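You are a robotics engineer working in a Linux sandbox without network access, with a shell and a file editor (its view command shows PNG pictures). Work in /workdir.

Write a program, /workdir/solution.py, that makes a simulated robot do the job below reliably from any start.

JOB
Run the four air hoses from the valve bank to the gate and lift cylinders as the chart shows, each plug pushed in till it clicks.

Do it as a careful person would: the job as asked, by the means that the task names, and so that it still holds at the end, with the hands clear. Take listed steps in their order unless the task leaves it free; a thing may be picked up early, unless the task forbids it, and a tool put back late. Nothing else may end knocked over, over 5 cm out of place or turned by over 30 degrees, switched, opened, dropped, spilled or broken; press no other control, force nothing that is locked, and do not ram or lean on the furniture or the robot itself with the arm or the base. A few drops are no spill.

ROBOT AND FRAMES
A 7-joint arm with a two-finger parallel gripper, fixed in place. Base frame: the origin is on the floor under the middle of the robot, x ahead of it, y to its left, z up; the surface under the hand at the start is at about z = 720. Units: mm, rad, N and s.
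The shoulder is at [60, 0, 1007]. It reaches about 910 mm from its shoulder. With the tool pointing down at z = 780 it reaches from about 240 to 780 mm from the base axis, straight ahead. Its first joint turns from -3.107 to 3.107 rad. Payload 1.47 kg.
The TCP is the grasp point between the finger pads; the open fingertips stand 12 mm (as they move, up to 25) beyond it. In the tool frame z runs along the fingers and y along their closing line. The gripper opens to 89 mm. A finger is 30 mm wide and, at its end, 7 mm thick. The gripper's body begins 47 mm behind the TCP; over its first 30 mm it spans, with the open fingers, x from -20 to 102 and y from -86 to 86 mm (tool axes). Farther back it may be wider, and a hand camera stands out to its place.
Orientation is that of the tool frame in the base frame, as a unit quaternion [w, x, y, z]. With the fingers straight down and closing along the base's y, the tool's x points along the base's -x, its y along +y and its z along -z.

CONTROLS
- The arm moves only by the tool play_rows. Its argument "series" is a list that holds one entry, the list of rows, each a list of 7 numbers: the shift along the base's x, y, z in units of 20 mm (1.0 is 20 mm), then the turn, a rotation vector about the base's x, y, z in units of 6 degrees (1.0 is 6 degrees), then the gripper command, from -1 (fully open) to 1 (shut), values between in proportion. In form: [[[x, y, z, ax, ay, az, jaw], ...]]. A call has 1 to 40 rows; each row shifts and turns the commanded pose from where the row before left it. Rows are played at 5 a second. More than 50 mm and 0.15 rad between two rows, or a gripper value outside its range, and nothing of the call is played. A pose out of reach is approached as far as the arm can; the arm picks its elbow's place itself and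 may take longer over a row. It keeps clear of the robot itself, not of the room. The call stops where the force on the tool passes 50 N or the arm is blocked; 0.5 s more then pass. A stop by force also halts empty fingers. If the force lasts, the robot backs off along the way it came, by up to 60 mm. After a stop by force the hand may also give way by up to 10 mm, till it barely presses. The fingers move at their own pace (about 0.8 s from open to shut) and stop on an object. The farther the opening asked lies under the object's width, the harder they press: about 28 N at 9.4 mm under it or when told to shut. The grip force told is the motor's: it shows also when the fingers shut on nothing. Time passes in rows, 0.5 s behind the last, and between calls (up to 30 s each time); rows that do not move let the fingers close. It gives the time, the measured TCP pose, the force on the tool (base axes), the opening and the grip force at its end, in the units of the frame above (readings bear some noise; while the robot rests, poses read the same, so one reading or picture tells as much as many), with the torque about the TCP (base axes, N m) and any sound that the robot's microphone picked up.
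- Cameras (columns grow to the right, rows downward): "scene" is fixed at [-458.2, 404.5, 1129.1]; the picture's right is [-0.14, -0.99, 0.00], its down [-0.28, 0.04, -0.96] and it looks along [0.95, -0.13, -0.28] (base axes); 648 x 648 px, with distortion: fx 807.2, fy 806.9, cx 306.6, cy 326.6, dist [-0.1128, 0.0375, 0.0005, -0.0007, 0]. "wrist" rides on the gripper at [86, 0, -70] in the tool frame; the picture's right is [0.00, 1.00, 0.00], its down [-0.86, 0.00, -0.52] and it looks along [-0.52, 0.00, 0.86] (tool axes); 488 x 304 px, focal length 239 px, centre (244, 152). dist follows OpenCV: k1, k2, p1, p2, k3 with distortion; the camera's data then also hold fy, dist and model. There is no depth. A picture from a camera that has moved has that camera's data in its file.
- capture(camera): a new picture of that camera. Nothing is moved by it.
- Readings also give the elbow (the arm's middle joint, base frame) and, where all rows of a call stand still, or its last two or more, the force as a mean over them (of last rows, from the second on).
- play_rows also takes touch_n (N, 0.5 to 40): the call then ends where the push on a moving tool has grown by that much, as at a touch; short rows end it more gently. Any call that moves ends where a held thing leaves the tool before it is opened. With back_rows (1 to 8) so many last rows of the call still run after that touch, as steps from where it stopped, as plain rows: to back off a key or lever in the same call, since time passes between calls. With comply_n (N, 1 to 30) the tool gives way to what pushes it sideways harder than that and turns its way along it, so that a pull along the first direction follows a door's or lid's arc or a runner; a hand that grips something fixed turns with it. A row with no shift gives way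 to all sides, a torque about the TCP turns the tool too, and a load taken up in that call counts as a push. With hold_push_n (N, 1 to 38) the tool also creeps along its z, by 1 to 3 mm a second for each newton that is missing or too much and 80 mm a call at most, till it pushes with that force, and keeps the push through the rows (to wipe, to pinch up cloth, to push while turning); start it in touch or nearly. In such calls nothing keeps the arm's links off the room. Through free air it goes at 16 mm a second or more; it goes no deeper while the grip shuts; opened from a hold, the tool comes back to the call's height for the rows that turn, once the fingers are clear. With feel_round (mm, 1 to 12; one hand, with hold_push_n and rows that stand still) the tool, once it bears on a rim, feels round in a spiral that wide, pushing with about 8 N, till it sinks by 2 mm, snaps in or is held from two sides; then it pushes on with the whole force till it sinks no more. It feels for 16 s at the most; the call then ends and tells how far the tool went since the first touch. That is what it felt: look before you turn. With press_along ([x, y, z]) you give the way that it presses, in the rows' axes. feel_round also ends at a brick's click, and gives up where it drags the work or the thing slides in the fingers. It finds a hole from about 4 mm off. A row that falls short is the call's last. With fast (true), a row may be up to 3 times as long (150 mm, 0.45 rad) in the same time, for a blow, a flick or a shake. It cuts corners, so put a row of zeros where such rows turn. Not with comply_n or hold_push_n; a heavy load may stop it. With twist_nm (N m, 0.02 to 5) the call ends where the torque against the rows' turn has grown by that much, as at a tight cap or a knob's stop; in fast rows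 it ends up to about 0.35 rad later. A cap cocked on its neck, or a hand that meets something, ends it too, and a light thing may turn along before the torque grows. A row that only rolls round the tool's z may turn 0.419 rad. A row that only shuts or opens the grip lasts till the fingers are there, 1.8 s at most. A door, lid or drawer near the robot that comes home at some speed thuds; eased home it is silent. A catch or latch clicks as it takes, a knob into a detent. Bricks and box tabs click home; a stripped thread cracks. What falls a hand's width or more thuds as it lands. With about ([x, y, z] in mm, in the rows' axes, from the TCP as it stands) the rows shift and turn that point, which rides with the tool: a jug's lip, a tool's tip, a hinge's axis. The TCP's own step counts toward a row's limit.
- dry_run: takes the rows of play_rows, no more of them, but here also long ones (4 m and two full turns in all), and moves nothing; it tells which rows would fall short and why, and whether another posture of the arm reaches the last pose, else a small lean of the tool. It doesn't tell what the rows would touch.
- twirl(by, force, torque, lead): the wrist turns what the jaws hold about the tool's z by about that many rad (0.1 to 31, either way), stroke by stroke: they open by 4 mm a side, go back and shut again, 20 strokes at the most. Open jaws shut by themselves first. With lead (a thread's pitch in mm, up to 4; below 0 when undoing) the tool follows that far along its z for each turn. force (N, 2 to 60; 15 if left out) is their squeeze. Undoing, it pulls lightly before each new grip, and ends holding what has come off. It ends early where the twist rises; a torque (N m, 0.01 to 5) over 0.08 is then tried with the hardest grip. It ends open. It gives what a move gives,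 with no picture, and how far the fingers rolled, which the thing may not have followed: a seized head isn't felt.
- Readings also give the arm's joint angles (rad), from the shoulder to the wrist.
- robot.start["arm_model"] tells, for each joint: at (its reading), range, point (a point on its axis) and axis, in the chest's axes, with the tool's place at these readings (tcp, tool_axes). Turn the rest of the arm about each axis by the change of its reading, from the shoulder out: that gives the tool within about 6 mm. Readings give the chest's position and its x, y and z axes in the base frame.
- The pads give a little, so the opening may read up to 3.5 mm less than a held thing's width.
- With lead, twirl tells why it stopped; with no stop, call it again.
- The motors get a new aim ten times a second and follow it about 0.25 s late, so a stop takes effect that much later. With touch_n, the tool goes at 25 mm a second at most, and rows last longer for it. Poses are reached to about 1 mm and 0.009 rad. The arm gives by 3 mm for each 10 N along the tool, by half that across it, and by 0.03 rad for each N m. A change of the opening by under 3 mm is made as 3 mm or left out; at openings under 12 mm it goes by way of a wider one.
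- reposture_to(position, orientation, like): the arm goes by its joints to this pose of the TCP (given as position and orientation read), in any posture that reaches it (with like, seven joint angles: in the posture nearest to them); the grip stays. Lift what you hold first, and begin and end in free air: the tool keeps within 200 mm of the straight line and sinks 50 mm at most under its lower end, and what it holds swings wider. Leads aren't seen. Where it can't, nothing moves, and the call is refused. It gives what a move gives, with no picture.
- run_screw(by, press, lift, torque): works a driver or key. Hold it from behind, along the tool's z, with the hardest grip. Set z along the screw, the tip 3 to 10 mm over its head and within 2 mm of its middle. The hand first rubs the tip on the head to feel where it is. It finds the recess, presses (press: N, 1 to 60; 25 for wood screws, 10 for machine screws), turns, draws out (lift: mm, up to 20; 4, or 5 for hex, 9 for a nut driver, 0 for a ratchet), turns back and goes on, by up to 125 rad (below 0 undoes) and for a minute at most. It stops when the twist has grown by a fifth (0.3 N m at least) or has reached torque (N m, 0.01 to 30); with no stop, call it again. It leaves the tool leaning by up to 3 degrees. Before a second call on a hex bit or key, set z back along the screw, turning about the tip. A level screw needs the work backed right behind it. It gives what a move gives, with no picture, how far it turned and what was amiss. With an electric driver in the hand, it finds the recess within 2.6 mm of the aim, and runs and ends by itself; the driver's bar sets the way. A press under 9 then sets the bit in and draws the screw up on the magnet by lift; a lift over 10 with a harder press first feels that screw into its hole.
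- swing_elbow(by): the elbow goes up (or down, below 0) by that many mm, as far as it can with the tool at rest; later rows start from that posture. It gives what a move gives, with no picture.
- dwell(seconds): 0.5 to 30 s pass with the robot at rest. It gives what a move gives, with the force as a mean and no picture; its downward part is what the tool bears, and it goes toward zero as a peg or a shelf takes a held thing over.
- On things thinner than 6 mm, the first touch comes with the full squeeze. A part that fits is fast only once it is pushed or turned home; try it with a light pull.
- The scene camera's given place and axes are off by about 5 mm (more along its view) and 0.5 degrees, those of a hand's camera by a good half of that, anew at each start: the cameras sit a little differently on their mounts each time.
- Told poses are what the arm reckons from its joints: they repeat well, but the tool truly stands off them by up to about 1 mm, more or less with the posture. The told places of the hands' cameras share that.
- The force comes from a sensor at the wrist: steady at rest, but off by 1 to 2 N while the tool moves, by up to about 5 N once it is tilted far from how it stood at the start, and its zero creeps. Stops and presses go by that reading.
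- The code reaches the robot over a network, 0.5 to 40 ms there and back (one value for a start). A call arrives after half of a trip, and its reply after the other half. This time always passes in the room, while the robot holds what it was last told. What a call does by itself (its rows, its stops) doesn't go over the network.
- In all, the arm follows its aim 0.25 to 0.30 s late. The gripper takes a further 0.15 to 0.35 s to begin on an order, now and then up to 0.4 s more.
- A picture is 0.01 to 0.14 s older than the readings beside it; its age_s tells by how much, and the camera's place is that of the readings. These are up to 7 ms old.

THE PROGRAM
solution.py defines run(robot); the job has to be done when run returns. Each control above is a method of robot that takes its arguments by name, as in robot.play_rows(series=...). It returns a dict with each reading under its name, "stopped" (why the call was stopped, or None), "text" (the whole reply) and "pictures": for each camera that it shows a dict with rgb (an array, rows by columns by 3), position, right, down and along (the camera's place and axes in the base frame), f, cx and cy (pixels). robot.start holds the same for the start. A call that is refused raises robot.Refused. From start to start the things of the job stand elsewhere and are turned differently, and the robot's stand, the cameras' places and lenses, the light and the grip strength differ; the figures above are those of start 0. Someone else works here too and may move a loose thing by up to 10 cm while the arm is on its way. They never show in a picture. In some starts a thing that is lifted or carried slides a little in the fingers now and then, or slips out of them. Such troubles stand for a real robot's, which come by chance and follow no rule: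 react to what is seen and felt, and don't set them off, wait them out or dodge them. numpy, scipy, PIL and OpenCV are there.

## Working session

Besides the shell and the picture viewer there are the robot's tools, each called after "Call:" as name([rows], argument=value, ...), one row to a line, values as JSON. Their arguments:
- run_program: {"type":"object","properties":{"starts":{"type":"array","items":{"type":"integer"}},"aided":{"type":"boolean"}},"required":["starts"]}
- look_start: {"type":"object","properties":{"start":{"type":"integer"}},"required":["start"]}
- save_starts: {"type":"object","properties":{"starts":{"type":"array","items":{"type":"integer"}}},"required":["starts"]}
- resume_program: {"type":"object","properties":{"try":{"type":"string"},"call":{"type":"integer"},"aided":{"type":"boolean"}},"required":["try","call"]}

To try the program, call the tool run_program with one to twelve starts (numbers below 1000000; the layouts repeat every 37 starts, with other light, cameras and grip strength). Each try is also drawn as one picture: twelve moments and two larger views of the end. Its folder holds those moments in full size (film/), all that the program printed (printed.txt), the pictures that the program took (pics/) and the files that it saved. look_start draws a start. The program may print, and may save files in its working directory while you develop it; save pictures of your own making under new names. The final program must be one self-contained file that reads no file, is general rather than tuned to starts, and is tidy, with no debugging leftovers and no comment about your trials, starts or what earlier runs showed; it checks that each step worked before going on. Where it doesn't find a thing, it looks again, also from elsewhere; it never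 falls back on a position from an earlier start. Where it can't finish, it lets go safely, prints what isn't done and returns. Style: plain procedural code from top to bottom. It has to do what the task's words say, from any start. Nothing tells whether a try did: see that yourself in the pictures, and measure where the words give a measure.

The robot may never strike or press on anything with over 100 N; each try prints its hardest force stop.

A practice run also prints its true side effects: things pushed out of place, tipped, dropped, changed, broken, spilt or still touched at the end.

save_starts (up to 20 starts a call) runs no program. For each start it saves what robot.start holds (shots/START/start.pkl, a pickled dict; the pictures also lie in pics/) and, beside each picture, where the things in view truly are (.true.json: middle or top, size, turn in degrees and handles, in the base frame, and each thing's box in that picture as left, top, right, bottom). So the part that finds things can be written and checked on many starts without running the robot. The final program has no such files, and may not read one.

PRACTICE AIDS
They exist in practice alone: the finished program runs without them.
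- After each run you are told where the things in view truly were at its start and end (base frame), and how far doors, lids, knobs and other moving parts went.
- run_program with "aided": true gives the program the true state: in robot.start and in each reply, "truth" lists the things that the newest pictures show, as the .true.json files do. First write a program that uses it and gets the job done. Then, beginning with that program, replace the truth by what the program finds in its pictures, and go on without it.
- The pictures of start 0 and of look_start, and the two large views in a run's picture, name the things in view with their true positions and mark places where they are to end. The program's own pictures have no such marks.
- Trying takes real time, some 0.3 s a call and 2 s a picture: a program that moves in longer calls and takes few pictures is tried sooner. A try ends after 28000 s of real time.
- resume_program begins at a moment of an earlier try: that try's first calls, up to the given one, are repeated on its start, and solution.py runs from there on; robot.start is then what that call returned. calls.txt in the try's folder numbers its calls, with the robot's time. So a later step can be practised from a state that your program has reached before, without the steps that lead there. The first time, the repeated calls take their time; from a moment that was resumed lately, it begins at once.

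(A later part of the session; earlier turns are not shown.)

```bash
cd /workdir && cat src/c_fixtures.py src/d_plugs.py
```

```text
# ---------------------------------------------------------------- finding the fixtures

def orange_spots(rgb):
    """Pixel places of small orange spots on a dark ground: the buttons of the valves."""
    image = cv2.GaussianBlur(rgb.astype(np.float32), (0, 0), 0.7)
    red, green, blue = cv2.split(image)
    glow = red - blue
    peaks = (glow == ndimage.maximum_filter(glow, 7)) & (glow > 14) & (red > 1.12 * green) & (green > blue)
    ground = np.percentile(red, 70)
    circle = np.column_stack([np.cos(np.arange(12) * np.pi / 6), np.sin(np.arange(12) * np.pi / 6)])
    spots = []
    for row, column in np.argwhere(peaks):
        for radius in (3.5, 5.5, 8.0):
            ring = np.array([column, row]) + radius * circle
            if sample(glow, ring).max() < 0.55 * glow[row, column] and np.median(sample(red, ring)) < 0.5 * ground:
                spots.append((column, row))
                break
    return np.array(spots, float).reshape(-1, 2)


def row_from_buttons(camera):
    """The row's place (x, y, inward heading) from four buttons in line, or None."""
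    spots = orange_spots(camera["rgb"])
    if len(spots) < 4:
        return None
    points = pixels_at_height(camera, spots, BENCH_Z + BUTTONS[0, 2])
    tree = cKDTree(points)
    span = BUTTONS[-1, 0] - BUTTONS[0, 0]
    best, found = 9.0, None
    for first, last in itertools.combinations(points, 2):
        stretch = abs(np.linalg.norm(last - first) - span)
        gaps, _ = tree.query([first + (last - first) / 3, last - (last - first) / 3])
        error = gaps.max() + 0.3 * stretch
        middle = (first + last) / 2
        if error < best and np.hypot(*middle[:2]) < 1000:
            inward = unit(np.cross(UP, last - first))
            inward *= np.sign(inward @ middle)
            origin = middle - inward * BUTTONS[0, 1]
            best, found = error, np.array([origin[0], origin[1], heading(inward)])
    return found


def find_row(robot):
    """Finds the valve bank roughly: in the first pictures, else by looking round."""
    found = [row_from_buttons(camera) for camera in robot.start["pictures"].values()]
    found = [row for row in found if row is not None]
    first = bearing(state["position"])
    guesses = [row_to_base(BUTTONS.mean(0), row) for row in found]
    for radius in (480.0, 600.0):
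        for swing in (0.0, -0.6, 0.6, -1.2, 1.2):
            angle = np.clip(first + swing, -1.1, 1.6)
            guesses.append(SHOULDER + radius * level(angle) + UP * (BENCH_Z + BUTTONS[0, 2] - SHOULDER[2]))
    for guess in guesses:
        camera = look_at(robot, guess, 300.0, tool_axes(bearing(guess), 0.3), 0.35)
        row = row_from_buttons(camera)
        if row is not None:
            state["row"] = row
            return camera
    raise Trouble("the valve bank was not found")


def find_disc(camera, centre, normal, kind, search):
    """Pixel place of a port (dark) or button (orange) near where it is expected, or None."""
    sight = camera["position"] - centre
    if unit(sight) @ normal < 0.33 or np.linalg.norm(sight) > 380 or not in_clear_view(project(camera, centre), 10):
        return None
    first = level(state["row"][2] - np.pi / 2)
    second = np.cross(normal, first)
    b, a = np.mgrid[-16:16.1:0.25, -16:16.1:0.25]
    pixels = project(camera, centre + a[..., None] * first + b[..., None] * second)
    rgb = camera["rgb"].astype(float)
    if kind == "button":
        patch = sample(rgb[..., 0] - rgb[..., 2], pixels)
    else:
        patch = -60 * np.log(sample(rgb[..., 1] + rgb[..., 2], pixels) + 30)
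    blob = ndimage.gaussian_filter(patch, 7) - ndimage.gaussian_filter(patch, 14)
    peak = np.unravel_index(np.where(np.hypot(a, b) < search, blob, -np.inf).argmax(), blob.shape)
    spot = np.array([a[peak], b[peak]])
    for _ in range(3):
        radius = np.hypot(a - spot[0], b - spot[1])
        ground, core = np.median(patch[(radius > 5.5) & (radius < 7)]), np.median(patch[radius < 1.5])
        if core - ground < 8:
            return None
        weight = np.clip(2 * (patch - ground) / (core - ground) - 0.5, 0, 1) * (radius < 5.5)
        spot = np.array([np.average(a, weights=weight), np.average(b, weights=weight)])
    if not 4.5 < np.sqrt(weight.sum() / np.pi) / 2 < 9.5:
        return None
    return project(camera, centre + spot[0] * first + spot[1] * second)


def landmarks(row, shifts):
    """Ports, then buttons, in the base frame; shifts moves each cylinder along u and n."""
    ports = np.array([[u, 0.0, PORT_Z] for u in PORT_U.values()])
    ports[:2, :2] += shifts[:2]
    ports[-2:, :2] += shifts[2:]
    return row_to_base(np.vstack([ports, BUTTONS]), row)


def fit_fixtures(cameras):
    """Fits the row's place and the camera's mount to the ports and buttons in the pictures."""
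    values = np.concatenate([state["row"], np.zeros(10)])
    spread = np.array([3.0] * 4 + [2.5] * 3 + [0.006] * 3)
    for search, trusted in ((9.0, "button"), (7.0, "both"), (4.0, "both")):
        points = landmarks(values[:3], values[3:7])
        seen = []
        for index, camera in enumerate(cameras):
            for k, point in enumerate(points):
                kind, normal = ("port", -level(values[2])) if k < len(PORT_U) else ("button", UP)
                if trusted in (kind, "both"):
                    pixel = find_disc(remounted(camera, values[7:]), point, normal, kind, search)
                    if pixel is not None:
                        seen.append((index, k, pixel))
        if len(seen) < 4:
            return False

        def misfit(trial):
            places = landmarks(trial[:3], trial[3:7])
            fixed = [remounted(camera, trial[7:]) for camera in cameras]
            errors = [project(fixed[index], places[k]) - pixel for index, k, pixel in seen]
            return np.concatenate([np.ravel(errors) / 0.6, trial[3:] / spread])

        fit = least_squares(misfit, values, loss="soft_l1", x_scale=np.concatenate([[2, 2, 0.01], spread]))
        values = fit.x
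        state["row"] = values[:3]
    good = np.hypot(*fit.fun[:2 * len(seen)].reshape(-1, 2).T) < 2.5
    confirmed = {k for (_, k, _), ok in zip(seen, good) if ok}
    log("fit", len(seen), good.sum(), sorted(confirmed), np.round(values[:10], 1), np.degrees(values[10:]).round(2), np.sqrt(np.mean(fit.fun[:2 * len(seen)] ** 2)) * .6)  # DEBUG
    state["mount"] = values[7:]
    state["ports"] = dict(zip(PORT_U, landmarks(values[:3], values[3:7])))
    return all(confirmed & group for group in ({0, 1}, {2, 3, 4, 5}, {6, 7}))


def look_at_ports(robot, u, aside=0.0):
    """A picture of the front face at u, from the robot's side."""
    target = row_to_base([u, 0.0, PORT_Z])
    facing = state["row"][2] + np.pi + aside
    wrist = np.clip(wrap(bearing(target) - facing), -2.55, 2.55)
    return look_at(robot, target, 205.0, tool_axes(bearing(target) - wrist, -0.25), 0.47)


def survey_fixtures(robot):
    """Finds the ports to about a millimetre, and how the hand camera sits on its mount."""
    cameras = [find_row(robot)]
    buttons = row_to_base(BUTTONS.mean(0))
    for wrist in (-1.3, 0.6):
        cameras.append(look_at(robot, buttons, 185.0, tool_axes(bearing(buttons) - wrist), 0.5))
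        closer = row_from_buttons(cameras[-1])
        state["row"] = state["row"] if closer is None else closer
    for aside in (0.0, 0.45, -0.45):
        cameras += [look_at_ports(robot, u, aside) for u in (245.0, 0.0, -245.0)]
        if fit_fixtures(cameras):
            return
        state["mount"] = np.zeros(6)
    raise Trouble("the ports were not found")


# ---------------------------------------------------------------- finding plugs and hoses

def tints(rgb):
    logs = np.log(cv2.GaussianBlur(rgb.astype(np.float32), (0, 0), 0.5) + 10)
    return np.stack([logs[..., 0] - logs[..., 1], logs[..., 2] - logs[..., 1]], -1)


def learn_bench_tint(cameras):
    """The bench's colour in this light; the hoses' colours are taken relative to it."""
    u, n = np.mgrid[-450:451:10, -170:171:10]
    points = row_to_base(np.stack([u, n, 0 * u], -1)[np.abs(n - 25) > 75])
    values = []
    for camera in cameras:
        pixels = project(camera, points)
        column, row = pixels[in_clear_view(pixels)].round().astype(int).T
        values.append(tints(camera["rgb"])[row, column])
    state["bench tint"] = np.median(np.vstack(values), axis=0)


def colour_share(camera, colour):
    """For each pixel, from 0 to 1, how much of it has that hose's colour."""
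    if colour not in camera:
        tint = tints(camera["rgb"]) - state["bench tint"]
        hue = np.array(HUES[colour])
        along = tint @ hue / (hue @ hue)
        across = np.abs(tint @ [hue[1], -hue[0]]) / (hue @ hue)
        lit = np.clip((camera["rgb"].max(-1) - 18.0) / 14, 0, 1)
        strength = along - np.maximum(2 * across - 0.45, 0)
        fullest = np.clip(ndimage.maximum_filter(ndimage.gaussian_filter(strength * lit, 1.5), 21), 0.55, 1)
        camera[colour] = np.clip(2 * strength / fullest - 0.5, 0, 1) * lit
    return camera[colour]


def bench_grid(middle, half, step):
    x, y = np.mgrid[-half:half + step:step, -half:half + step:step]
    return np.stack([middle[0] + x, middle[1] + y, np.full(x.shape, middle[2])], -1)


def open_view(camera):
    """The pixels that show neither the fingers nor the fixtures."""
    if "open view" not in camera:
        row, column = np.indices(camera["rgb"].shape[:2])
        view = in_clear_view(np.stack([column, row], -1), 0).astype(np.uint8)
        for left, right, front, back, top in BODIES[BODIES[:, 4] > 10]:
            corners = row_to_base(list(itertools.product((left, right), (front, back), (0, top))))
            if ((corners - camera["position"]) @ camera["along"]).min() > 5:
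                cv2.fillConvexPoly(view, cv2.convexHull(project(camera, corners).round().astype(np.int32)), 0)
        camera["open view"] = view
    return camera["open view"]


def seen_on(camera, points, colour):
    """The colour's share at points in the room; zero where the hand camera doesn't see them."""
    pixels = project(camera, points)
    return sample(colour_share(camera, colour), pixels) * sample(open_view(camera), pixels)


def hose_points(cameras, middle, half, step):
    """For each colour, the places on the bench that its hose covers, each in the steepest view."""
    grid = bench_grid([*middle[:2], BENCH_Z + HOSE_RADIUS + 1], half, step).reshape(-1, 3)
    u, n, _ = base_to_row(grid).T
    grid = grid[(n > -260) & (n < 250) & (np.abs(u) < 650)]
    slants = [np.hypot(*(grid - camera["position"])[:, :2].T) / (camera["position"][2] - BENCH_Z)
              + 10 * (sample(open_view(camera), project(camera, grid)) < 0.99) for camera in cameras]
    best = np.argmin(slants, axis=0), np.arange(len(grid))
    return {colour: grid[np.array([seen_on(camera, grid, colour) for camera in cameras])[best] > 0.5]
            for colour in CHART}


def plugs_in_picture(camera, colour):
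    """Plugs of that colour that lie on the bench: a coloured sleeve with the hose on one side."""
    grid = bench_grid([*camera["position"][:2], BENCH_Z + PLUG_RADIUS], 1.3 * (camera["position"][2] - BENCH_Z), 2.0)
    disc = np.hypot(*np.mgrid[-3:4, -3:4]) < 3.3
    core = ndimage.gaussian_filter(cv2.filter2D(seen_on(camera, grid, colour), -1, disc / disc.sum()), 1.0)
    angles = np.arange(0, 2 * np.pi, np.pi / 36)
    forward = np.array([level(angle) for angle in angles])[:, None]
    sideways = np.cross(UP, forward)
    plugs = []
    for peak in np.argwhere((core == ndimage.maximum_filter(core, 9)) & (core > 0.62)):
        near = np.argwhere(core[max(peak[0] - 5, 0):peak[0] + 6, max(peak[1] - 5, 0):peak[1] + 6] > 0.9 * core[tuple(peak)])
        centre = grid[tuple((near + np.maximum(peak - 5, 0)).T)].mean(0)

        def cover(xs, ys):
            x, y = (values.reshape(-1, 1) for values in np.meshgrid(xs, ys))
            return seen_on(camera, centre + x * forward + y * sideways, colour).mean(1)

        surround = cover([-6, 0, 6], [-16, 16]) + cover([18, 24], [-4, 0, 4])
        across = np.arange(-12, 13, 3)
        narrows = cover([-14, -18, -22, -26], across) < 0.6 * cover([-4, 0, 4], across)
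        stub = cover([-23, -26, -29], [-1, 1])
        score = cover([-8, -4, 0, 4, 8], [-5, 0, 5]) + stub - surround
        best = score.argmax()
        u, n, _ = base_to_row(centre)
        if score[best] > 0.85 and surround[best] < 0.4 and narrows[best] and -280 < n < 285 and abs(u) < 650:
            sight = centre - camera["position"]
            plugs.append(dict(colour=colour, centre=centre, axis=forward[best, 0],
                              quality=score[best] - np.hypot(*sight[:2]) / -sight[2]))
    return plugs


def seated_centre(port):
    return state["ports"][port] - SEATED_DEPTH * level(state["row"][2])


def loose_plugs(cameras):
    """The plugs in the pictures, each once, without those that sit in their ports."""
    found = []
    for camera, colour in itertools.product(cameras, CHART):
        seated = [pixels_at_height(camera, project(camera, seated_centre(port)), BENCH_Z + PLUG_RADIUS)[0]
                  for port in CHART[colour] if port in state["done"]]
        found += [plug for plug in plugs_in_picture(camera, colour)
                  if all(np.linalg.norm(plug["centre"] - place) > 16 for place in seated)]
    plugs = []
    for plug in sorted(found, key=lambda plug: -plug["quality"]):
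        same = [other for other in plugs if other["colour"] == plug["colour"]]
        if len(same) < len(open_ports(plug["colour"])) and plug["quality"] > 0.6:
            if all(np.linalg.norm(other["centre"] - plug["centre"]) > 30 for other in same):
                plugs.append(plug)
    return plugs


def open_ports(colour):
    """The ports that this hose has still to go into, from left to right."""
    return sorted(set(CHART[colour]) - state["done"], key=PORT_U.get)


def cylinder_cover(camera, pixels, centre, axis, span, radii):
    """How much of each pixel a piece of the plug covers."""
    side = unit(np.cross(axis, camera["position"] - centre))
    angles = np.arange(16)[:, None] * np.pi / 8
    rim = np.cos(angles) * side + np.sin(angles) * np.cross(axis, side)
    points = project(camera, np.vstack([centre + x * axis + radius * rim for x, radius in zip(span, radii)]))
    hull = points[cv2.convexHull(points.astype(np.float32), returnPoints=False)[:, 0]]
    edges = np.roll(hull, -1, 0) - hull
    normals = unit(np.column_stack([edges[:, 1], -edges[:, 0]]))
    outside = (pixels @ normals.T - (hull * normals).sum(1)).max(1)
    return 0.5 - 0.5 * np.tanh(outside / 0.9)


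def drawn_plug(camera, pixels, centre, axis):
    """The share of the hose's colour that a plug in that pose gives the pixels."""
    sleeve = cylinder_cover(camera, pixels, centre, axis, (-10, 10), (PLUG_RADIUS, PLUG_RADIUS))
    stub = cylinder_cover(camera, pixels, centre, axis, (-24, -18), (HOSE_RADIUS, HOSE_RADIUS))
    tail = cylinder_cover(camera, pixels, centre, axis, (-18, -10), (3.5, 5.0))
    ahead = (camera["position"] - centre) @ axis
    if ahead < -10:
        return np.maximum(sleeve * (1 - tail), stub)
    collar = cylinder_cover(camera, pixels, centre, axis, (10, 18), (PLUG_RADIUS, PLUG_RADIUS))
    return np.maximum(sleeve * (1 - collar * (ahead > 10)), stub * (1 - tail))


def fit_plug(cameras, plug, freedom):
    """Fits a plug's pose to pictures. freedom: how far it may well be off in x, y, z, yaw and pitch."""
    colour, start = plug["colour"], plug["centre"]
    views = []
    for camera in cameras:
        scale = camera["f"] / ((start - camera["position"]) @ camera["along"])
        middle = project(camera, start - 4 * plug["axis"])
        offsets = np.stack(np.mgrid[-60:61, -60:61], -1).reshape(-1, 2)
        pixels = middle.round() + offsets[np.hypot(*offsets.T) < 27 * scale]
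        pixels = pixels[in_clear_view(pixels, 1)]
        views.append((camera, pixels, sample(colour_share(camera, colour), pixels)))

    def pose(values):
        pitch = np.arcsin(plug["axis"][2]) + values[4]
        return start + values[:3], np.cos(pitch) * level(heading(plug["axis"]) + values[3]) + np.sin(pitch) * UP

    def misfit(values):
        errors = [drawn_plug(camera, pixels, *pose(values)) - seen for camera, pixels, seen in views]
        return np.concatenate(errors + [0.7 * values / freedom])

    values = least_squares(misfit, np.zeros(5), x_scale=[1, 1, 1, 0.05, 0.05], max_nfev=40).x
    centre, axis = pose(values)
    drawn = [drawn_plug(camera, pixels, centre, axis) for camera, pixels, _ in views]
    match = min((shape @ seen) / max(shape @ shape, 1.0) for shape, (_, _, seen) in zip(drawn, views))
    return dict(plug, centre=centre, axis=axis, match=match)
```

```bash
cd /workdir && cat src/e_grasp.py
```

```text
# ---------------------------------------------------------------- picking things up

def count_under_fingers(points, position, yaw, inner, margin):
    """How many of the points lie where the fingers come down, or between them beyond inner."""
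    x, y, _ = np.abs((points - position) @ tool_axes(yaw)).T
    return int(np.sum((x < 15 + margin) & (y > inner) & (y < PICK_OPENING / 2 + 7 + margin)))


def plan_grasp(plug, clutter):
    """The best way to take the plug, or None. It is firm if the pads hold the plug's middle well."""
    centre, pitch = plug["centre"], np.arcsin(plug["axis"][2])
    yaw = feasible_yaw(centre, heading(plug["axis"]))
    lean = np.clip(pitch, -0.35, 0.35)
    rolls = np.radians([0, 4, -4, 7, -7, 11, -11, 14, -14, 17, -17])
    ways = [(0.0, 1.5), (-4.0, 1.5), (-8.0, 1.5), (0.0, -2.5), (-7.0, -2.5), (4.0, -1.0), (-14.0, -2.5), (12.0, -2.5)]
    for (shift, margin), roll in itertools.product(ways, rolls):
        axes = tool_axes(yaw, lean, roll)
        corner = (PICK_OPENING / 2 + 7) * abs(axes[2, 1]) + 15 * abs(axes[2, 0])
        depth = min(7.0, (centre[2] - BENCH_Z - 0.7 - corner) / -axes[2, 2])
        position = centre + axes @ [shift - 2.0, 0.0, depth - FINGERTIP]
        tips = position + FINGERTIP * axes[:, 2]
        if (depth > 1.8 and count_under_fingers(clutter, tips, yaw, PLUG_RADIUS + 3, margin) <= 2
                and reach_margin(position, axes) > 4 and hand_clearance(position, axes) > 2.0):
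            return dict(position=position, axes=axes, firm=depth > 3.5 and abs(shift) < 10 and abs(pitch - lean) < 0.05)
    return None


def all_points(points_by_colour, plugs=()):
    """The hoses' points together with points on the metal noses of the plugs."""
    noses = [plug["centre"] + x * plug["axis"] + y * np.cross(UP, plug["axis"])
             for plug in plugs for x in range(10, 33, 3) for y in ((-7, 0, 7) if x < 19 else (-3, 3))]
    return np.vstack([*points_by_colour.values(), np.reshape(noses, (-1, 3))])


def look_closely(robot, plug):
    """Measures a plug from aside and from above; returns it with the clutter round it."""
    centre = plug["centre"]
    yaw = feasible_yaw(centre, heading(plug["axis"]))
    side = level(yaw + np.pi / 2)
    nearer = np.hypot(*(centre - SHOULDER)[:2]) > 560 or base_to_row(centre)[1] > 25
    side *= np.sign(side @ (SHOULDER - centre) if nearer else side @ level(state["row"][2]))
    cameras = [look_at(robot, centre, 235.0, turn_matrix(0.42 * np.cross(UP, side)) @ tool_axes(yaw), 0.37),
               look_at(robot, centre, 215.0, tool_axes(yaw, 0.25), 0.3)]
    near = [other for other in plugs_in_picture(cameras[-1], plug["colour"])
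            if np.linalg.norm(other["centre"] - centre) < 45]
    if not near:
        raise Trouble(f"the {plug['colour']} plug is not where it was seen")
    plug = min(near, key=lambda other: np.linalg.norm(other["centre"] - centre))
    plug = fit_plug(cameras, highest_match(cameras, plug), [8, 8, 8, 0.3, 0.2])
    log("close", plug["colour"], base_to_row(plug["centre"]), np.degrees([heading(plug["axis"]) - state["row"][2] + np.pi / 2, np.arcsin(plug["axis"][2])]), round(plug["match"], 2))  # DEBUG
    if plug["centre"][2] < BENCH_Z + PLUG_RADIUS + 1.8:
        flat = dict(plug, centre=np.array([*plug["centre"][:2], BENCH_Z + PLUG_RADIUS]), axis=level(heading(plug["axis"])))
        plug = fit_plug(cameras, flat, [8, 8, 1e-3, 0.3, 1e-5])
    if plug["match"] < 0.6:
        raise Trouble(f"the {plug['colour']} plug is not seen well")
    return plug, clutter_round(cameras[-1], plug)


def highest_match(cameras, plug):
    """The plug, moved along the last camera's sight to the height at which the first agrees."""
    pixel = project(cameras[-1], plug["centre"])
    places = np.vstack([pixels_at_height(cameras[-1], pixel, BENCH_Z + z) for z in np.arange(PLUG_RADIUS, 70, 2)])
    patch = bench_grid(np.zeros(3), 6.0, 3.0).reshape(-1, 3)
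    shares = sample(colour_share(cameras[0], plug["colour"]), project(cameras[0], places[:, None] + patch)).mean(1)
    return dict(plug, centre=places[np.argmax(shares > 0.9 * shares.max() - 1e-6)])


def clutter_round(camera, plug):
    """Points of hoses and other plugs round this plug."""
    points = hose_points([camera], plug["centre"], 60.0, 1.5)
    own = points[plug["colour"]]
    points[plug["colour"]] = own[cylinder_cover(camera, project(camera, own), plug["centre"], plug["axis"], (-13, 13), (11, 11)) < 0.5]
    others = [other for colour in CHART for other in plugs_in_picture(camera, colour)
              if np.linalg.norm(other["centre"] - plug["centre"]) > 12 and other["colour"] != plug["colour"]]
    return all_points(points, others)


def hover(robot, position, axes):
    """Brings the half-open fingers to just above a grasp."""
    state["jaw"] = jaw_command(PICK_OPENING)
    rise = max(BENCH_Z + 125.0 - position[2], 60.0)
    travel_to(robot, position - rise * axes[:, 2], axes)
    if lower_to(robot, position - 26 * axes[:, 2], axes, 5.0) > 6:
        raise Trouble("something is in the way of the hand")
    settle_at(robot, position - 26 * axes[:, 2], axes, 0.7)


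def lower_to(robot, position, axes, step=3.0):
    """Goes the last bit to a pose slowly; stops at a touch. Returns how much of the way is left."""
    play(robot, rows_through([(position, axes)], step), touch_n=5)
    return np.linalg.norm(state["position"] - position)


def close_fingers(robot):
    state["jaw"] = 1.0
    return play(robot, [make_row()] * 4)["width"]


def holds_plug():
    return abs(state["reading"]["width"] - 2 * PLUG_RADIUS) < 1.2


def take_plug(robot, plug, grasp):
    """Comes down on the plug, makes sure that it still lies there, and grips it."""
    position, axes = grasp["position"], grasp["axes"]
    hover(robot, position, axes)
    camera = take_picture(robot)
    now = fit_plug([camera], plug, [4, 4, 1e-3, 0.15, 1e-5])
    shift = now["centre"] - plug["centre"]
    log("hover", shift @ axes, np.degrees(heading(now["axis"]) - heading(plug["axis"])).round(1), round(now["match"], 2))  # DEBUG
    if now["match"] < 0.45 or np.linalg.norm(shift) > 4:
        raise Trouble(f"the {plug['colour']} plug has moved")
    left = lower_to(robot, position + shift, axes)
    if left > 4.5:
        raise Trouble(f"something is in the way of the {plug['colour']} plug")
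    state["held"] = plug["colour"]
    close_fingers(robot)
    grip = (now["centre"] - state["position"]) @ state["axes"]
    state["grip"] = np.array([grip[0], 0.0, grip[2]])
    state["grip pitch"] = np.arcsin(-now["axis"] @ state["axes"][:, 2])
    log("grip", round(left, 1), grip, state["reading"]["width"], state["reading"]["wrist_force"])  # DEBUG
    if not holds_plug():
        raise Trouble(f"the grip on the {plug['colour']} plug is not clean")
    return grasp["firm"] and FINGERTIP - grip[2] > 2.8


def plug_in_hand(robot):
    """The held plug's centre in the tool frame and its pitch, as the hand camera sees them."""
    camera = take_picture(robot)
    flip = np.array([1.0, -1.0, -1.0])
    for name in ("right", "down", "along"):
        camera[name] = camera[name] @ state["axes"] * flip
    camera["position"] = (camera["position"] - state["position"]) @ state["axes"] * flip
    pitch = state["grip pitch"]
    expected = dict(colour=state["held"], centre=state["grip"] * flip, axis=np.array([np.cos(pitch), 0, np.sin(pitch)]))
    plug = fit_plug([camera], expected, [4, 2, 4, 0.01, 0.1])
    log("in hand", plug["centre"] * flip, np.degrees(np.arcsin(plug["axis"][2])).round(1), round(plug["match"], 2), truth_in_hand())  # DEBUG
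    return plug["centre"] * flip, np.arcsin(plug["axis"][2]), plug["match"]


def take_hose(robot, colour, ends):
    """Pinches a hose where it lies clear on the bench, as near to one of the ends as may be."""
    for closely in (False, True):
        points, others = state["hoses"][colour], other_hoses(colour)
        if closely:
            camera = look_down_on(robot, spot, 220.0, yaw)
            near = hose_points([camera], spot, 70.0, 1.5)
            points, others = near.pop(colour), all_points(near)
            points, ends = points, [spot]
        found = None
        distance = [min((np.linalg.norm(point - end) for end in ends), default=0.0) for point in points]
        for index in np.argsort(distance)[::3]:
            piece = points[np.linalg.norm(points - points[index], axis=1) < 22]
            spot = piece.mean(0)
            spread, directions = np.linalg.eigh(np.cov((piece - spot).T, bias=True) + 1e-9 * np.eye(3))
            yaw = heading(directions[:, 2] * np.sign(directions[:, 2] @ level(bearing(spot))))
            position = np.array([*spot[:2], BENCH_Z + FINGERTIP + 0.5])
            if (spread[2] > 110 and spread[1] < 7 and base_to_row(spot)[1] > -185
                    and reach_margin(position, tool_axes(yaw)) > 4 and hand_clearance(position, tool_axes(yaw)) > 2
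                    and count_under_fingers(others, position, yaw, -1.0, 1.5) == 0):
                found = position
                break
        if found is None:
            raise Trouble(f"the {colour} hose lies clear nowhere")
    hover(robot, found, tool_axes(yaw))
    lower_to(robot, found, tool_axes(yaw))
    state.update({"held": colour, "grip": np.array([0.0, 0.0, FINGERTIP - PLUG_RADIUS])})
    if not 2.5 < close_fingers(robot) < 2 * HOSE_RADIUS + 1.5:
        raise Trouble(f"the grip on the {colour} hose is not clean")


def other_hoses(colour):
    return all_points({name: points for name, points in state["hoses"].items() if name != colour})


def let_go(robot):
    """Opens the fingers a little and draws them up clear of the fixtures."""
    if state["jaw"] > jaw_command(PICK_OPENING):
        set_opening(robot, PICK_OPENING + 2)
    state["held"] = None
    if state["position"][2] < BENCH_Z + 110.0:
        play(robot, rows_through([(state["position"] - 40 * state["axes"][:, 2], state["axes"])], 14.0))
    rise_to(robot, 130.0)
    set_opening(robot, FULL_OPENING)
```

```bash
cd /workdir && cat src/f_carry.py src/g_main.py src/z_debug.py
```

```text
# ---------------------------------------------------------------- carrying

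def carry_through(robot, poses, step):
    """Moves what is held through the poses, going on once if the arm halts on the way."""
    try:
        move_through(robot, poses, step)
    except Trouble:
        if "robot's body" not in str(state["reading"]["stopped"]):
            raise
        nearest = np.argmin([np.linalg.norm(position - state["position"]) for position, _ in poses])
        move_through(robot, poses[nearest:], 10.0)
    if state["reading"]["width"] < 2.5:
        raise Trouble(f"the {state['held']} hose slipped out")


def held_centre():
    return state["position"] + state["axes"] @ state["grip"]


def held_station():
    """The held plug's place and heading in the row frame."""
    outward = bearing(held_centre())
    angle = wrap(outward - state["row"][2]) + np.pi / 2 - wrap(outward - yaw_and_tilt(state["axes"])[0])
    return np.append(base_to_row(held_centre()), angle)


def glide(robot, *stations):
    """Takes the held plug through stations (u, n, z, heading in the row frame), easing in and out."""
    stations = np.array([held_station(), *stations], float)
    marks = np.append(0, np.cumsum(np.linalg.norm(np.diff(stations, axis=0) * [1, 1, 1, 200], axis=1)))
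    count = int(np.clip(marks[-1] / 18, 4, 38))
    poses = []
    for mark in marks[-1] * (0.5 - 0.5 * np.cos(np.linspace(0, np.pi, count + 1)[1:])):
        *place, angle = (np.interp(mark, marks, values) for values in stations.T)
        place = row_to_base(place)
        axes = tool_axes(feasible_yaw(place, state["row"][2] - np.pi / 2 + angle))
        poses.append(within_reach(place, place - axes @ state["grip"], axes))
    carry_through(robot, poses, 45.0)
    if abs(state["reading"]["joint angles"][2]) > 0.9 and bearing(state["position"]) < MAST_BEARING - 0.35:
        try:
            note_reading(robot.swing_elbow(by=200))
        except robot.Refused:
            pass


def lift_off(robot):
    """Draws the held plug up along the fingers till the hand is over the fixtures."""
    rise = max(BENCH_Z + 75.0 - held_centre()[2], 1.0)
    carry_through(robot, [(state["position"] - rise * state["axes"][:, 2], state["axes"])], 12.0)


def free_spot(wish, angle):
    """A place (u, n) near the wished one where the held plug can be taken again with ease."""
    u, n = np.mgrid[-120:61:10, 0:61:5]
    n = 125.0 + n if wish[1] > 25 else np.where(wish[0] + u < -420, -45.0, -66.0) - n
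    spots = np.column_stack([np.clip(wish[0] + u.ravel(), -545, 400), n.ravel(), np.zeros(n.size)])
    clutter = cKDTree(np.vstack([base_to_row(other_hoses(state["held"])), [1e4, 1e4, 0]]))
    room = np.min([clutter.query(spots + x * level(angle))[0] for x in (-20, 0, 25)], axis=0)
    beyond = np.maximum(np.hypot(*(row_to_base(spots) - SHOULDER)[:, :2].T) - 700, 0)
    cost = 0.12 * np.linalg.norm(spots[:, :2] - wish, axis=1) - np.minimum(room, 36) + beyond
    return spots[cost.argmin(), :2]


def put_down(robot, wish, angle):
    """Lays the held plug on a free spot near the wished one and lets go."""
    u, n = free_spot(wish, angle)
    log("   put down", u, n)  # DEBUG
    here = held_station()
    glide(robot, [u, n, min(here[2], 110.0), angle], [u, n, 32.0, angle])
    lower_to(robot, state["position"] - (held_centre()[2] - BENCH_Z - PLUG_RADIUS - 1.0) * UP, state["axes"])
    let_go(robot)


def waiting_place(colour):
    """Where a hose's left plug should lie while its right plug is put in."""
    u = max(max(PORT_U[port] for port in CHART[colour]) - HOSE_LENGTH + 5.0, -540.0)
    return np.array([u, np.interp(u, [-440, -420, -280, -220], [-45, -85, -85, -66])])


def draw_to_waiting_place(robot, further=0.0):
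    """Draws the hose along the row by the held plug, and lays that plug down in front of it."""
    u, n, z, _ = held_station()
    wish = waiting_place(state["held"])
    if n < 25:
        put_down(robot, np.minimum(wish, [u - further, 0.0]), np.pi)
    else:
        glide(robot, [wish[0] + 70, REAR_LANE, max(z, 90.0), np.pi], [wish[0] + 50, 120.0, 150.0, np.pi + 0.1],
              [wish[0] + 40, -30.0, 140.0, np.pi + 0.35])
        put_down(robot, wish, np.pi + 0.3)


def hoist_hose(robot):
    """Lifts the whole hose free by the held plug and lays it out straight, along the row."""
    u, n, _, angle = held_station()
    lane = REAR_LANE - 20 if n > 25 else FRONT_LANE
    top = HOSE_LENGTH + 100.0
    glide(robot, [u, lane, 170.0, angle], [np.clip(u, -110.0, 200.0), lane, top, angle])
    left = waiting_place(state["held"])[0]
    right = left + HOSE_LENGTH - 70.0
    lane = REAR_LANE - 20 if right < 0 else FRONT_LANE
    glide(robot, [right, lane, top, np.pi])
    glide(robot, [right, lane, HOSE_LENGTH, np.pi], [right - 110.0, lane, HOSE_LENGTH - 150.0, np.pi],
          [left + 70.0, lane, 140.0, np.pi])


# ---------------------------------------------------------------- plugging in

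def plugging_pose(port, gap):
    """The tool pose that holds the plug straight in line with the port, that far short of home."""
    inward = state["row"][2]
    seated = seated_centre(port)
    for roll in sorted(np.radians(np.arange(-24, 25, 2)), key=abs):
        axes = turn_matrix(roll * level(inward)) @ tool_axes(inward, -state["grip pitch"])
        if reach_margin(seated - axes @ state["grip"], axes) > 18:
            break
    return seated - gap * level(inward) - axes @ state["grip"], axes


def carry_to_port(robot, port):
    """Brings the held plug over the port. It is turned last, so that the hose is drawn, not pushed."""
    u, n, _, angle = held_station()
    goal = PORT_U[port]
    if n > -20:
        glide(robot, [u, n, 190.0, angle], [goal + 10, -45.0, 180.0, 0.0], [goal, -45.0, 110.0, np.pi / 2])
    elif len(open_ports(state["held"])) == 2:
        glide(robot, [goal + 10, -50.0, 130.0, 0.0], [goal, -45.0, 110.0, np.pi / 2])
    else:
        glide(robot, [(u + goal) / 2, -60.0, 170.0, (angle + np.pi / 2) / 2], [goal, -45.0, 130.0, np.pi / 2])


def gap_left(port):
    """How far the held plug is from sitting home in the port."""
    return (seated_centre(port) - held_centre()) @ level(state["row"][2])


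def push_till_click(robot, port, reach, force):
    """Pushes the held plug in from where it is, feeling for the hole on the way; tells if it clicked."""
    inward = level(state["row"][2])
    along = [float(v) for v in inward]
    position = state["position"]  # DEBUG
    steps = [([make_row(inward)] * int(gap_left(port) + 6), dict(touch_n=4)),
             ([make_row()] * 10, dict(hold_push_n=27, feel_round=reach, press_along=along)),
             ([make_row(0.9 * inward)] * 36, dict(touch_n=force))]
    for rows, options in steps:
        reply = play(robot, rows, **options)
        log("   push", port, round(gap_left(port), 1), (state["position"] - position) @ state["axes"], np.array(reply["wrist_force"]) @ state["axes"], reply.get("heard"), reply["width"])  # DEBUG
        if "snap" in str(reply.get("heard")):
            return True
        if not holds_plug():
            raise Trouble(f"the {state['held']} plug slipped out at {port}")
        if "feel_round" in options and gap_left(port) > 10:
            break
    return False


def push_home(robot, port):
    for attempt in range(3):
        settle_at(robot, *plugging_pose(port, PLUG_NOSE - SEATED_DEPTH + 4.0))
        before = state["position"]
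        if push_till_click(robot, port, 5 + 2 * attempt, 32 + 3 * attempt):
            return
        move_to(robot, before, step=5.0)
    raise Trouble(f"the {state['held']} plug did not click into {port}")


def colour_at(port):
    return next(colour for colour, ports in CHART.items() if port in ports)


def measure_gaps(robot, ports):
    """Looks down on neighbouring ports: how far each one's plug is from home; None if it has none."""
    inward = state["row"][2]
    middle = np.mean([seated_centre(port) for port in ports], axis=0)
    camera = look_down_on(robot, middle - 8.0 * level(inward), 190.0, inward)
    gaps = {}
    for port in ports:
        expected = dict(colour=colour_at(port), centre=seated_centre(port) - 2 * level(inward), axis=level(inward))
        plug = fit_plug([camera], expected, [5, 5, 1e-3, 0.05, 1e-5])
        offset = base_to_row(plug["centre"]) - base_to_row(seated_centre(port))
        gaps[port] = -offset[1] if plug["match"] > 0.6 and abs(offset[0]) < 4 and offset[1] > -14 else None
        log("   gap", port, offset, round(plug["match"], 2))  # DEBUG
    return gaps


def take_from_port(robot, port, gap):
    """Grips the plug that sticks in a port."""
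    state.update({"grip": np.array([3.0, 0.0, FINGERTIP - 7.0]), "grip pitch": 0.0})
    position, axes = plugging_pose(port, gap)
    hover(robot, position, axes)
    if lower_to(robot, position, axes) > 4.5:
        raise Trouble(f"something is in the way at {port}")
    state["held"] = colour_at(port)
    close_fingers(robot)
    if not holds_plug():
        raise Trouble(f"the grip on the plug in {port} is not clean")


def check_ports(robot, ports):
    """Sees which of the ports have their plug home, and pushes home those that stick out."""
    for port, gap in measure_gaps(robot, ports).items():
        state["done"].discard(port)
        if gap is not None and gap > HOME_TOLERANCE:
            take_from_port(robot, port, gap)
            push_till_click(robot, port, 3, 36)
            let_go(robot)
            gap = measure_gaps(robot, [port])[port]
        if gap is not None and gap <= HOME_TOLERANCE:
            state["done"].add(port)


# ---------------------------------------------------------------- the steps of the job

def grip_plug(robot, plug):
    """Looks closely at a loose plug, takes it and lifts it; tells whether the grip is firm."""
    plug, clutter = look_closely(robot, plug)
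    grasp = plan_grasp(plug, clutter)
    if grasp is None:
        raise Trouble(f"there is no room for the fingers at the {plug['colour']} plug")
    firm = take_plug(robot, plug, grasp)
    lift_off(robot)
    return firm


def connect(robot, colour, plug):
    """Puts the plug into its port, or at least lays it where it can be gripped better."""
    port = open_ports(colour)[-1]
    if not grip_plug(robot, plug):
        u, n, _, angle = held_station()
        put_down(robot, np.array([u, n]), angle)
        return
    carry_to_port(robot, port)
    plug_in_hand(robot)  # DEBUG
    push_home(robot, port)
    state["done"].add(port)
    let_go(robot)
    check_ports(robot, [port])


def draw(robot, colour, plug):
    """Brings a loose hose's left plug to its waiting place."""
    grip_plug(robot, plug)
    draw_to_waiting_place(robot)


def draw_further(robot, colour, plug):
    """Draws a loose hose on by its left plug, so that its right plug comes to lie elsewhere."""
    grip_plug(robot, plug)
    draw_to_waiting_place(robot, 50.0)


def lay_out(robot, colour, plug):
    """Lays out a loose hose anew."""
    grip_plug(robot, plug)
    hoist_hose(robot)
    draw_to_waiting_place(robot)


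def start_over(robot, colour, plug):
    """Takes out the first plug of a hose whose other plug can't be got at, and lays the hose out anew."""
    port, = set(CHART[colour]) & state["done"]
    gap = measure_gaps(robot, [port])[port]
    if gap is None:
        state["done"].discard(port)
        return
    take_from_port(robot, port, gap)
    move_to(robot, *plugging_pose(port, 26.0), step=3.0)
    if not holds_plug():
        raise Trouble(f"the {colour} plug did not come out of {port}")
    state["done"].discard(port)
    lift_off(robot)
    hoist_hose(robot)
    draw_to_waiting_place(robot)


def pull_clear(robot, colour, plug):
    """Pulls a hose into the open by its body, when the fingers can't get at its plugs."""
    take_hose(robot, colour, [plug["centre"]] if plug else [])
    lift_off(robot)
    u, n, _, angle = held_station()
    put_down(robot, np.array([u - 40.0 * np.sign(u), REAR_LANE if n > 25 else -110.0]), angle)


# ---------------------------------------------------------------- choosing the next step

def look_over(robot, places, n, height, lean):
    """Pictures from above, along the row."""
    places = places[::-1] if base_to_row(state["position"])[0] > 0 else places
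    return [look_down_on(robot, row_to_base([u, n, 0.0]), height, state["row"][2], lean) for u in places]


def steps_for(colour, own):
    """What could be done next with a hose whose loose plugs are own, from left to right: (cost, step, plug)."""
    if len(open_ports(colour)) == 1:
        return [(0, connect, plug) for plug in own] + [(45, start_over, None)]
    rank = {"blue": 5, "green": 15}.get(colour, 100)
    steps = [(rank + 35, lay_out, plug) for plug in own] + [(rank + 60, pull_clear, plug) for plug in own or [None]]
    if len(own) == 2:
        (u, n, _), (_, other_n, _) = base_to_row([plug["centre"] for plug in own])
        drawn = (colour, "draw", False) in state["tries"]
        if n < -10 and (drawn or n > -135) and u < waiting_place(colour)[0] + 70:
            steps.append((min(rank, 60), connect, own[1]))
            if other_n < -10 and u > -380:
                steps.append((rank + 14, draw_further, own[0]))
        else:
            steps.append((rank + n / 10 if rank > 50 else rank / 10, draw, own[0]))
            if n < -10 and drawn:
                steps.append((rank + 8, connect, own[1]))
    return steps


def step_key(colour, step, plug):
    """What tries are counted by: the hose, the step and the end of the hose."""
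    right_end = plug is not None and base_to_row(plug["centre"])[0] > waiting_place(colour)[0] + 250
    return colour, step.__name__, bool(right_end and step is not draw and len(open_ports(colour)) == 2)


def rated_steps(plugs):
    """All steps, the best first; a plug that is hard to grip and earlier tries count against a step."""
    rated = []
    for colour in filter(open_ports, CHART):
        own = sorted((plug for plug in plugs if plug["colour"] == colour), key=lambda plug: base_to_row(plug["centre"])[0])
        for cost, step, plug in steps_for(colour, own):
            if step not in (start_over, pull_clear):
                clutter = all_points({"hoses": other_hoses(colour)}, [other for other in plugs if other is not plug])
                if plan_grasp(plug, clutter) is None:
                    cost += 10 if plan_grasp(plug, clutter[:0]) else 70
            cost += 20 * state["tries"].get(step_key(colour, step, plug), 0)
            rated.append((cost, colour, step, plug))
    return sorted(rated, key=lambda entry: entry[0])


def choose_step(robot):
    """Looks in front of the fixtures, then behind them, then more closely, till a step is clear."""
    views = [([-230.0, 0.0, 200.0], -30.0, 400.0, 0.2), ([-230.0, 0.0, 200.0], 130.0, 400.0, 0.4),
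             ([-430.0, -250.0, -80.0, 100.0, 280.0], -50.0, 260.0, 0.15)]
    cameras = []
    for index, view in enumerate(views):
        cameras += look_over(robot, *view)
        if "bench tint" not in state:
            learn_bench_tint(cameras)
        state["hoses"] = hose_points(cameras, row_to_base([0, 0, 0]), 700.0, 3.0)
        plugs = loose_plugs(cameras)
        steps = rated_steps(plugs)
        log("steps", [(round(c), k[0], s.__name__, p and base_to_row(p["centre"])[:2].round().tolist()) for c, k, s, p in steps[:4]])  # DEBUG
        cost, colour, step, plug = steps[0]
        if sum(other["colour"] == colour for other in plugs) == len(open_ports(colour)) and (cost < 35 or index > 0):
            break
    return colour, step, plug


def free_the_hand(robot):
    """After a step has failed: lays down what is still held, and draws the hand up."""
    if state["held"] and holds_plug():
        try:
            lift_off(robot)
            u, n, _, _ = held_station()
            if len(open_ports(state["held"])) == 1:
                put_down(robot, waiting_place(state["held"]) + [65.0, 0.0], np.pi)
            else:
                put_down(robot, np.array([u + 50.0, n]), 0.0 if held_station()[3] < 2.0 else np.pi)
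        except Trouble as trouble:
            print(trouble)
    let_go(robot)


def run(robot):
    state.clear()
    state.update(jaw=-1.0, mount=np.zeros(6), done=set(), tries={}, held=None)
    note_reading(robot.start)
    survey_fixtures(robot)
    work(robot)


def work(robot):
    names = list(PORT_U)
    for _ in range(26):
        try:
            if len(state["done"]) == len(names):
                for first in range(0, len(names), 2):
                    check_ports(robot, names[first:first + 2])
                if len(state["done"]) == len(names):
                    break
            colour, step, plug = choose_step(robot)
            key = step_key(colour, step, plug)
            state["tries"][key] = state["tries"].get(key, 0) + 1
            log("===", step.__name__, colour, state["reading"]["time"], state["calls"])  # DEBUG
            step(robot, colour, plug)
        except Trouble as trouble:
            log("TROUBLE", trouble, state["reading"]["time"], state["calls"], state["reading"]["stopped"], base_to_row(state["position"]), np.round(state["reading"]["joint angles"], 2))  # DEBUG
            free_the_hand(robot)
    look_over(robot, [-230.0, 0.0, 200.0], -30.0, 400.0, 0.2)
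    print("done", len(state["done"]))




# DEBUG-BEGIN
import pickle
np.set_printoptions(precision=1, suppress=True, linewidth=250)
def log(*a): print(*a, file=open('log.txt', 'a'))
_last = {}
def truth_in_hand():
    out = []
    for t in _last.get('truth') or []:
        if t['name'] == state['held'] + ' hose plug':
            p = (np.array(t['centre']) - state['position']) @ state['axes']
            if np.linalg.norm(p) < 60: out.append(((p - [7, 0, 0]).round(1).tolist(), t.get('tilt')))
    return out
_run = run
def run(robot):
    class Spy:
        Refused = robot.Refused
        start = robot.start
        def __getattr__(self, name):
            def call(**k):
                r = getattr(robot, name)(**k)
                state['calls'] = state.get('calls', 0) + 1
                if 'truth' in r: _last['truth'] = r['truth']
                if r.get('heard'): log('   heard', r['heard'], state['calls'])
                if name == 'capture':
                    pickle.dump({k: v for k, v in state.items() if k not in ('reading', 'hoses')}, open(f"state{state['calls']:03d}.pkl", 'wb'))
                return r
            return call
    _run(Spy())
# DEBUG-END
```

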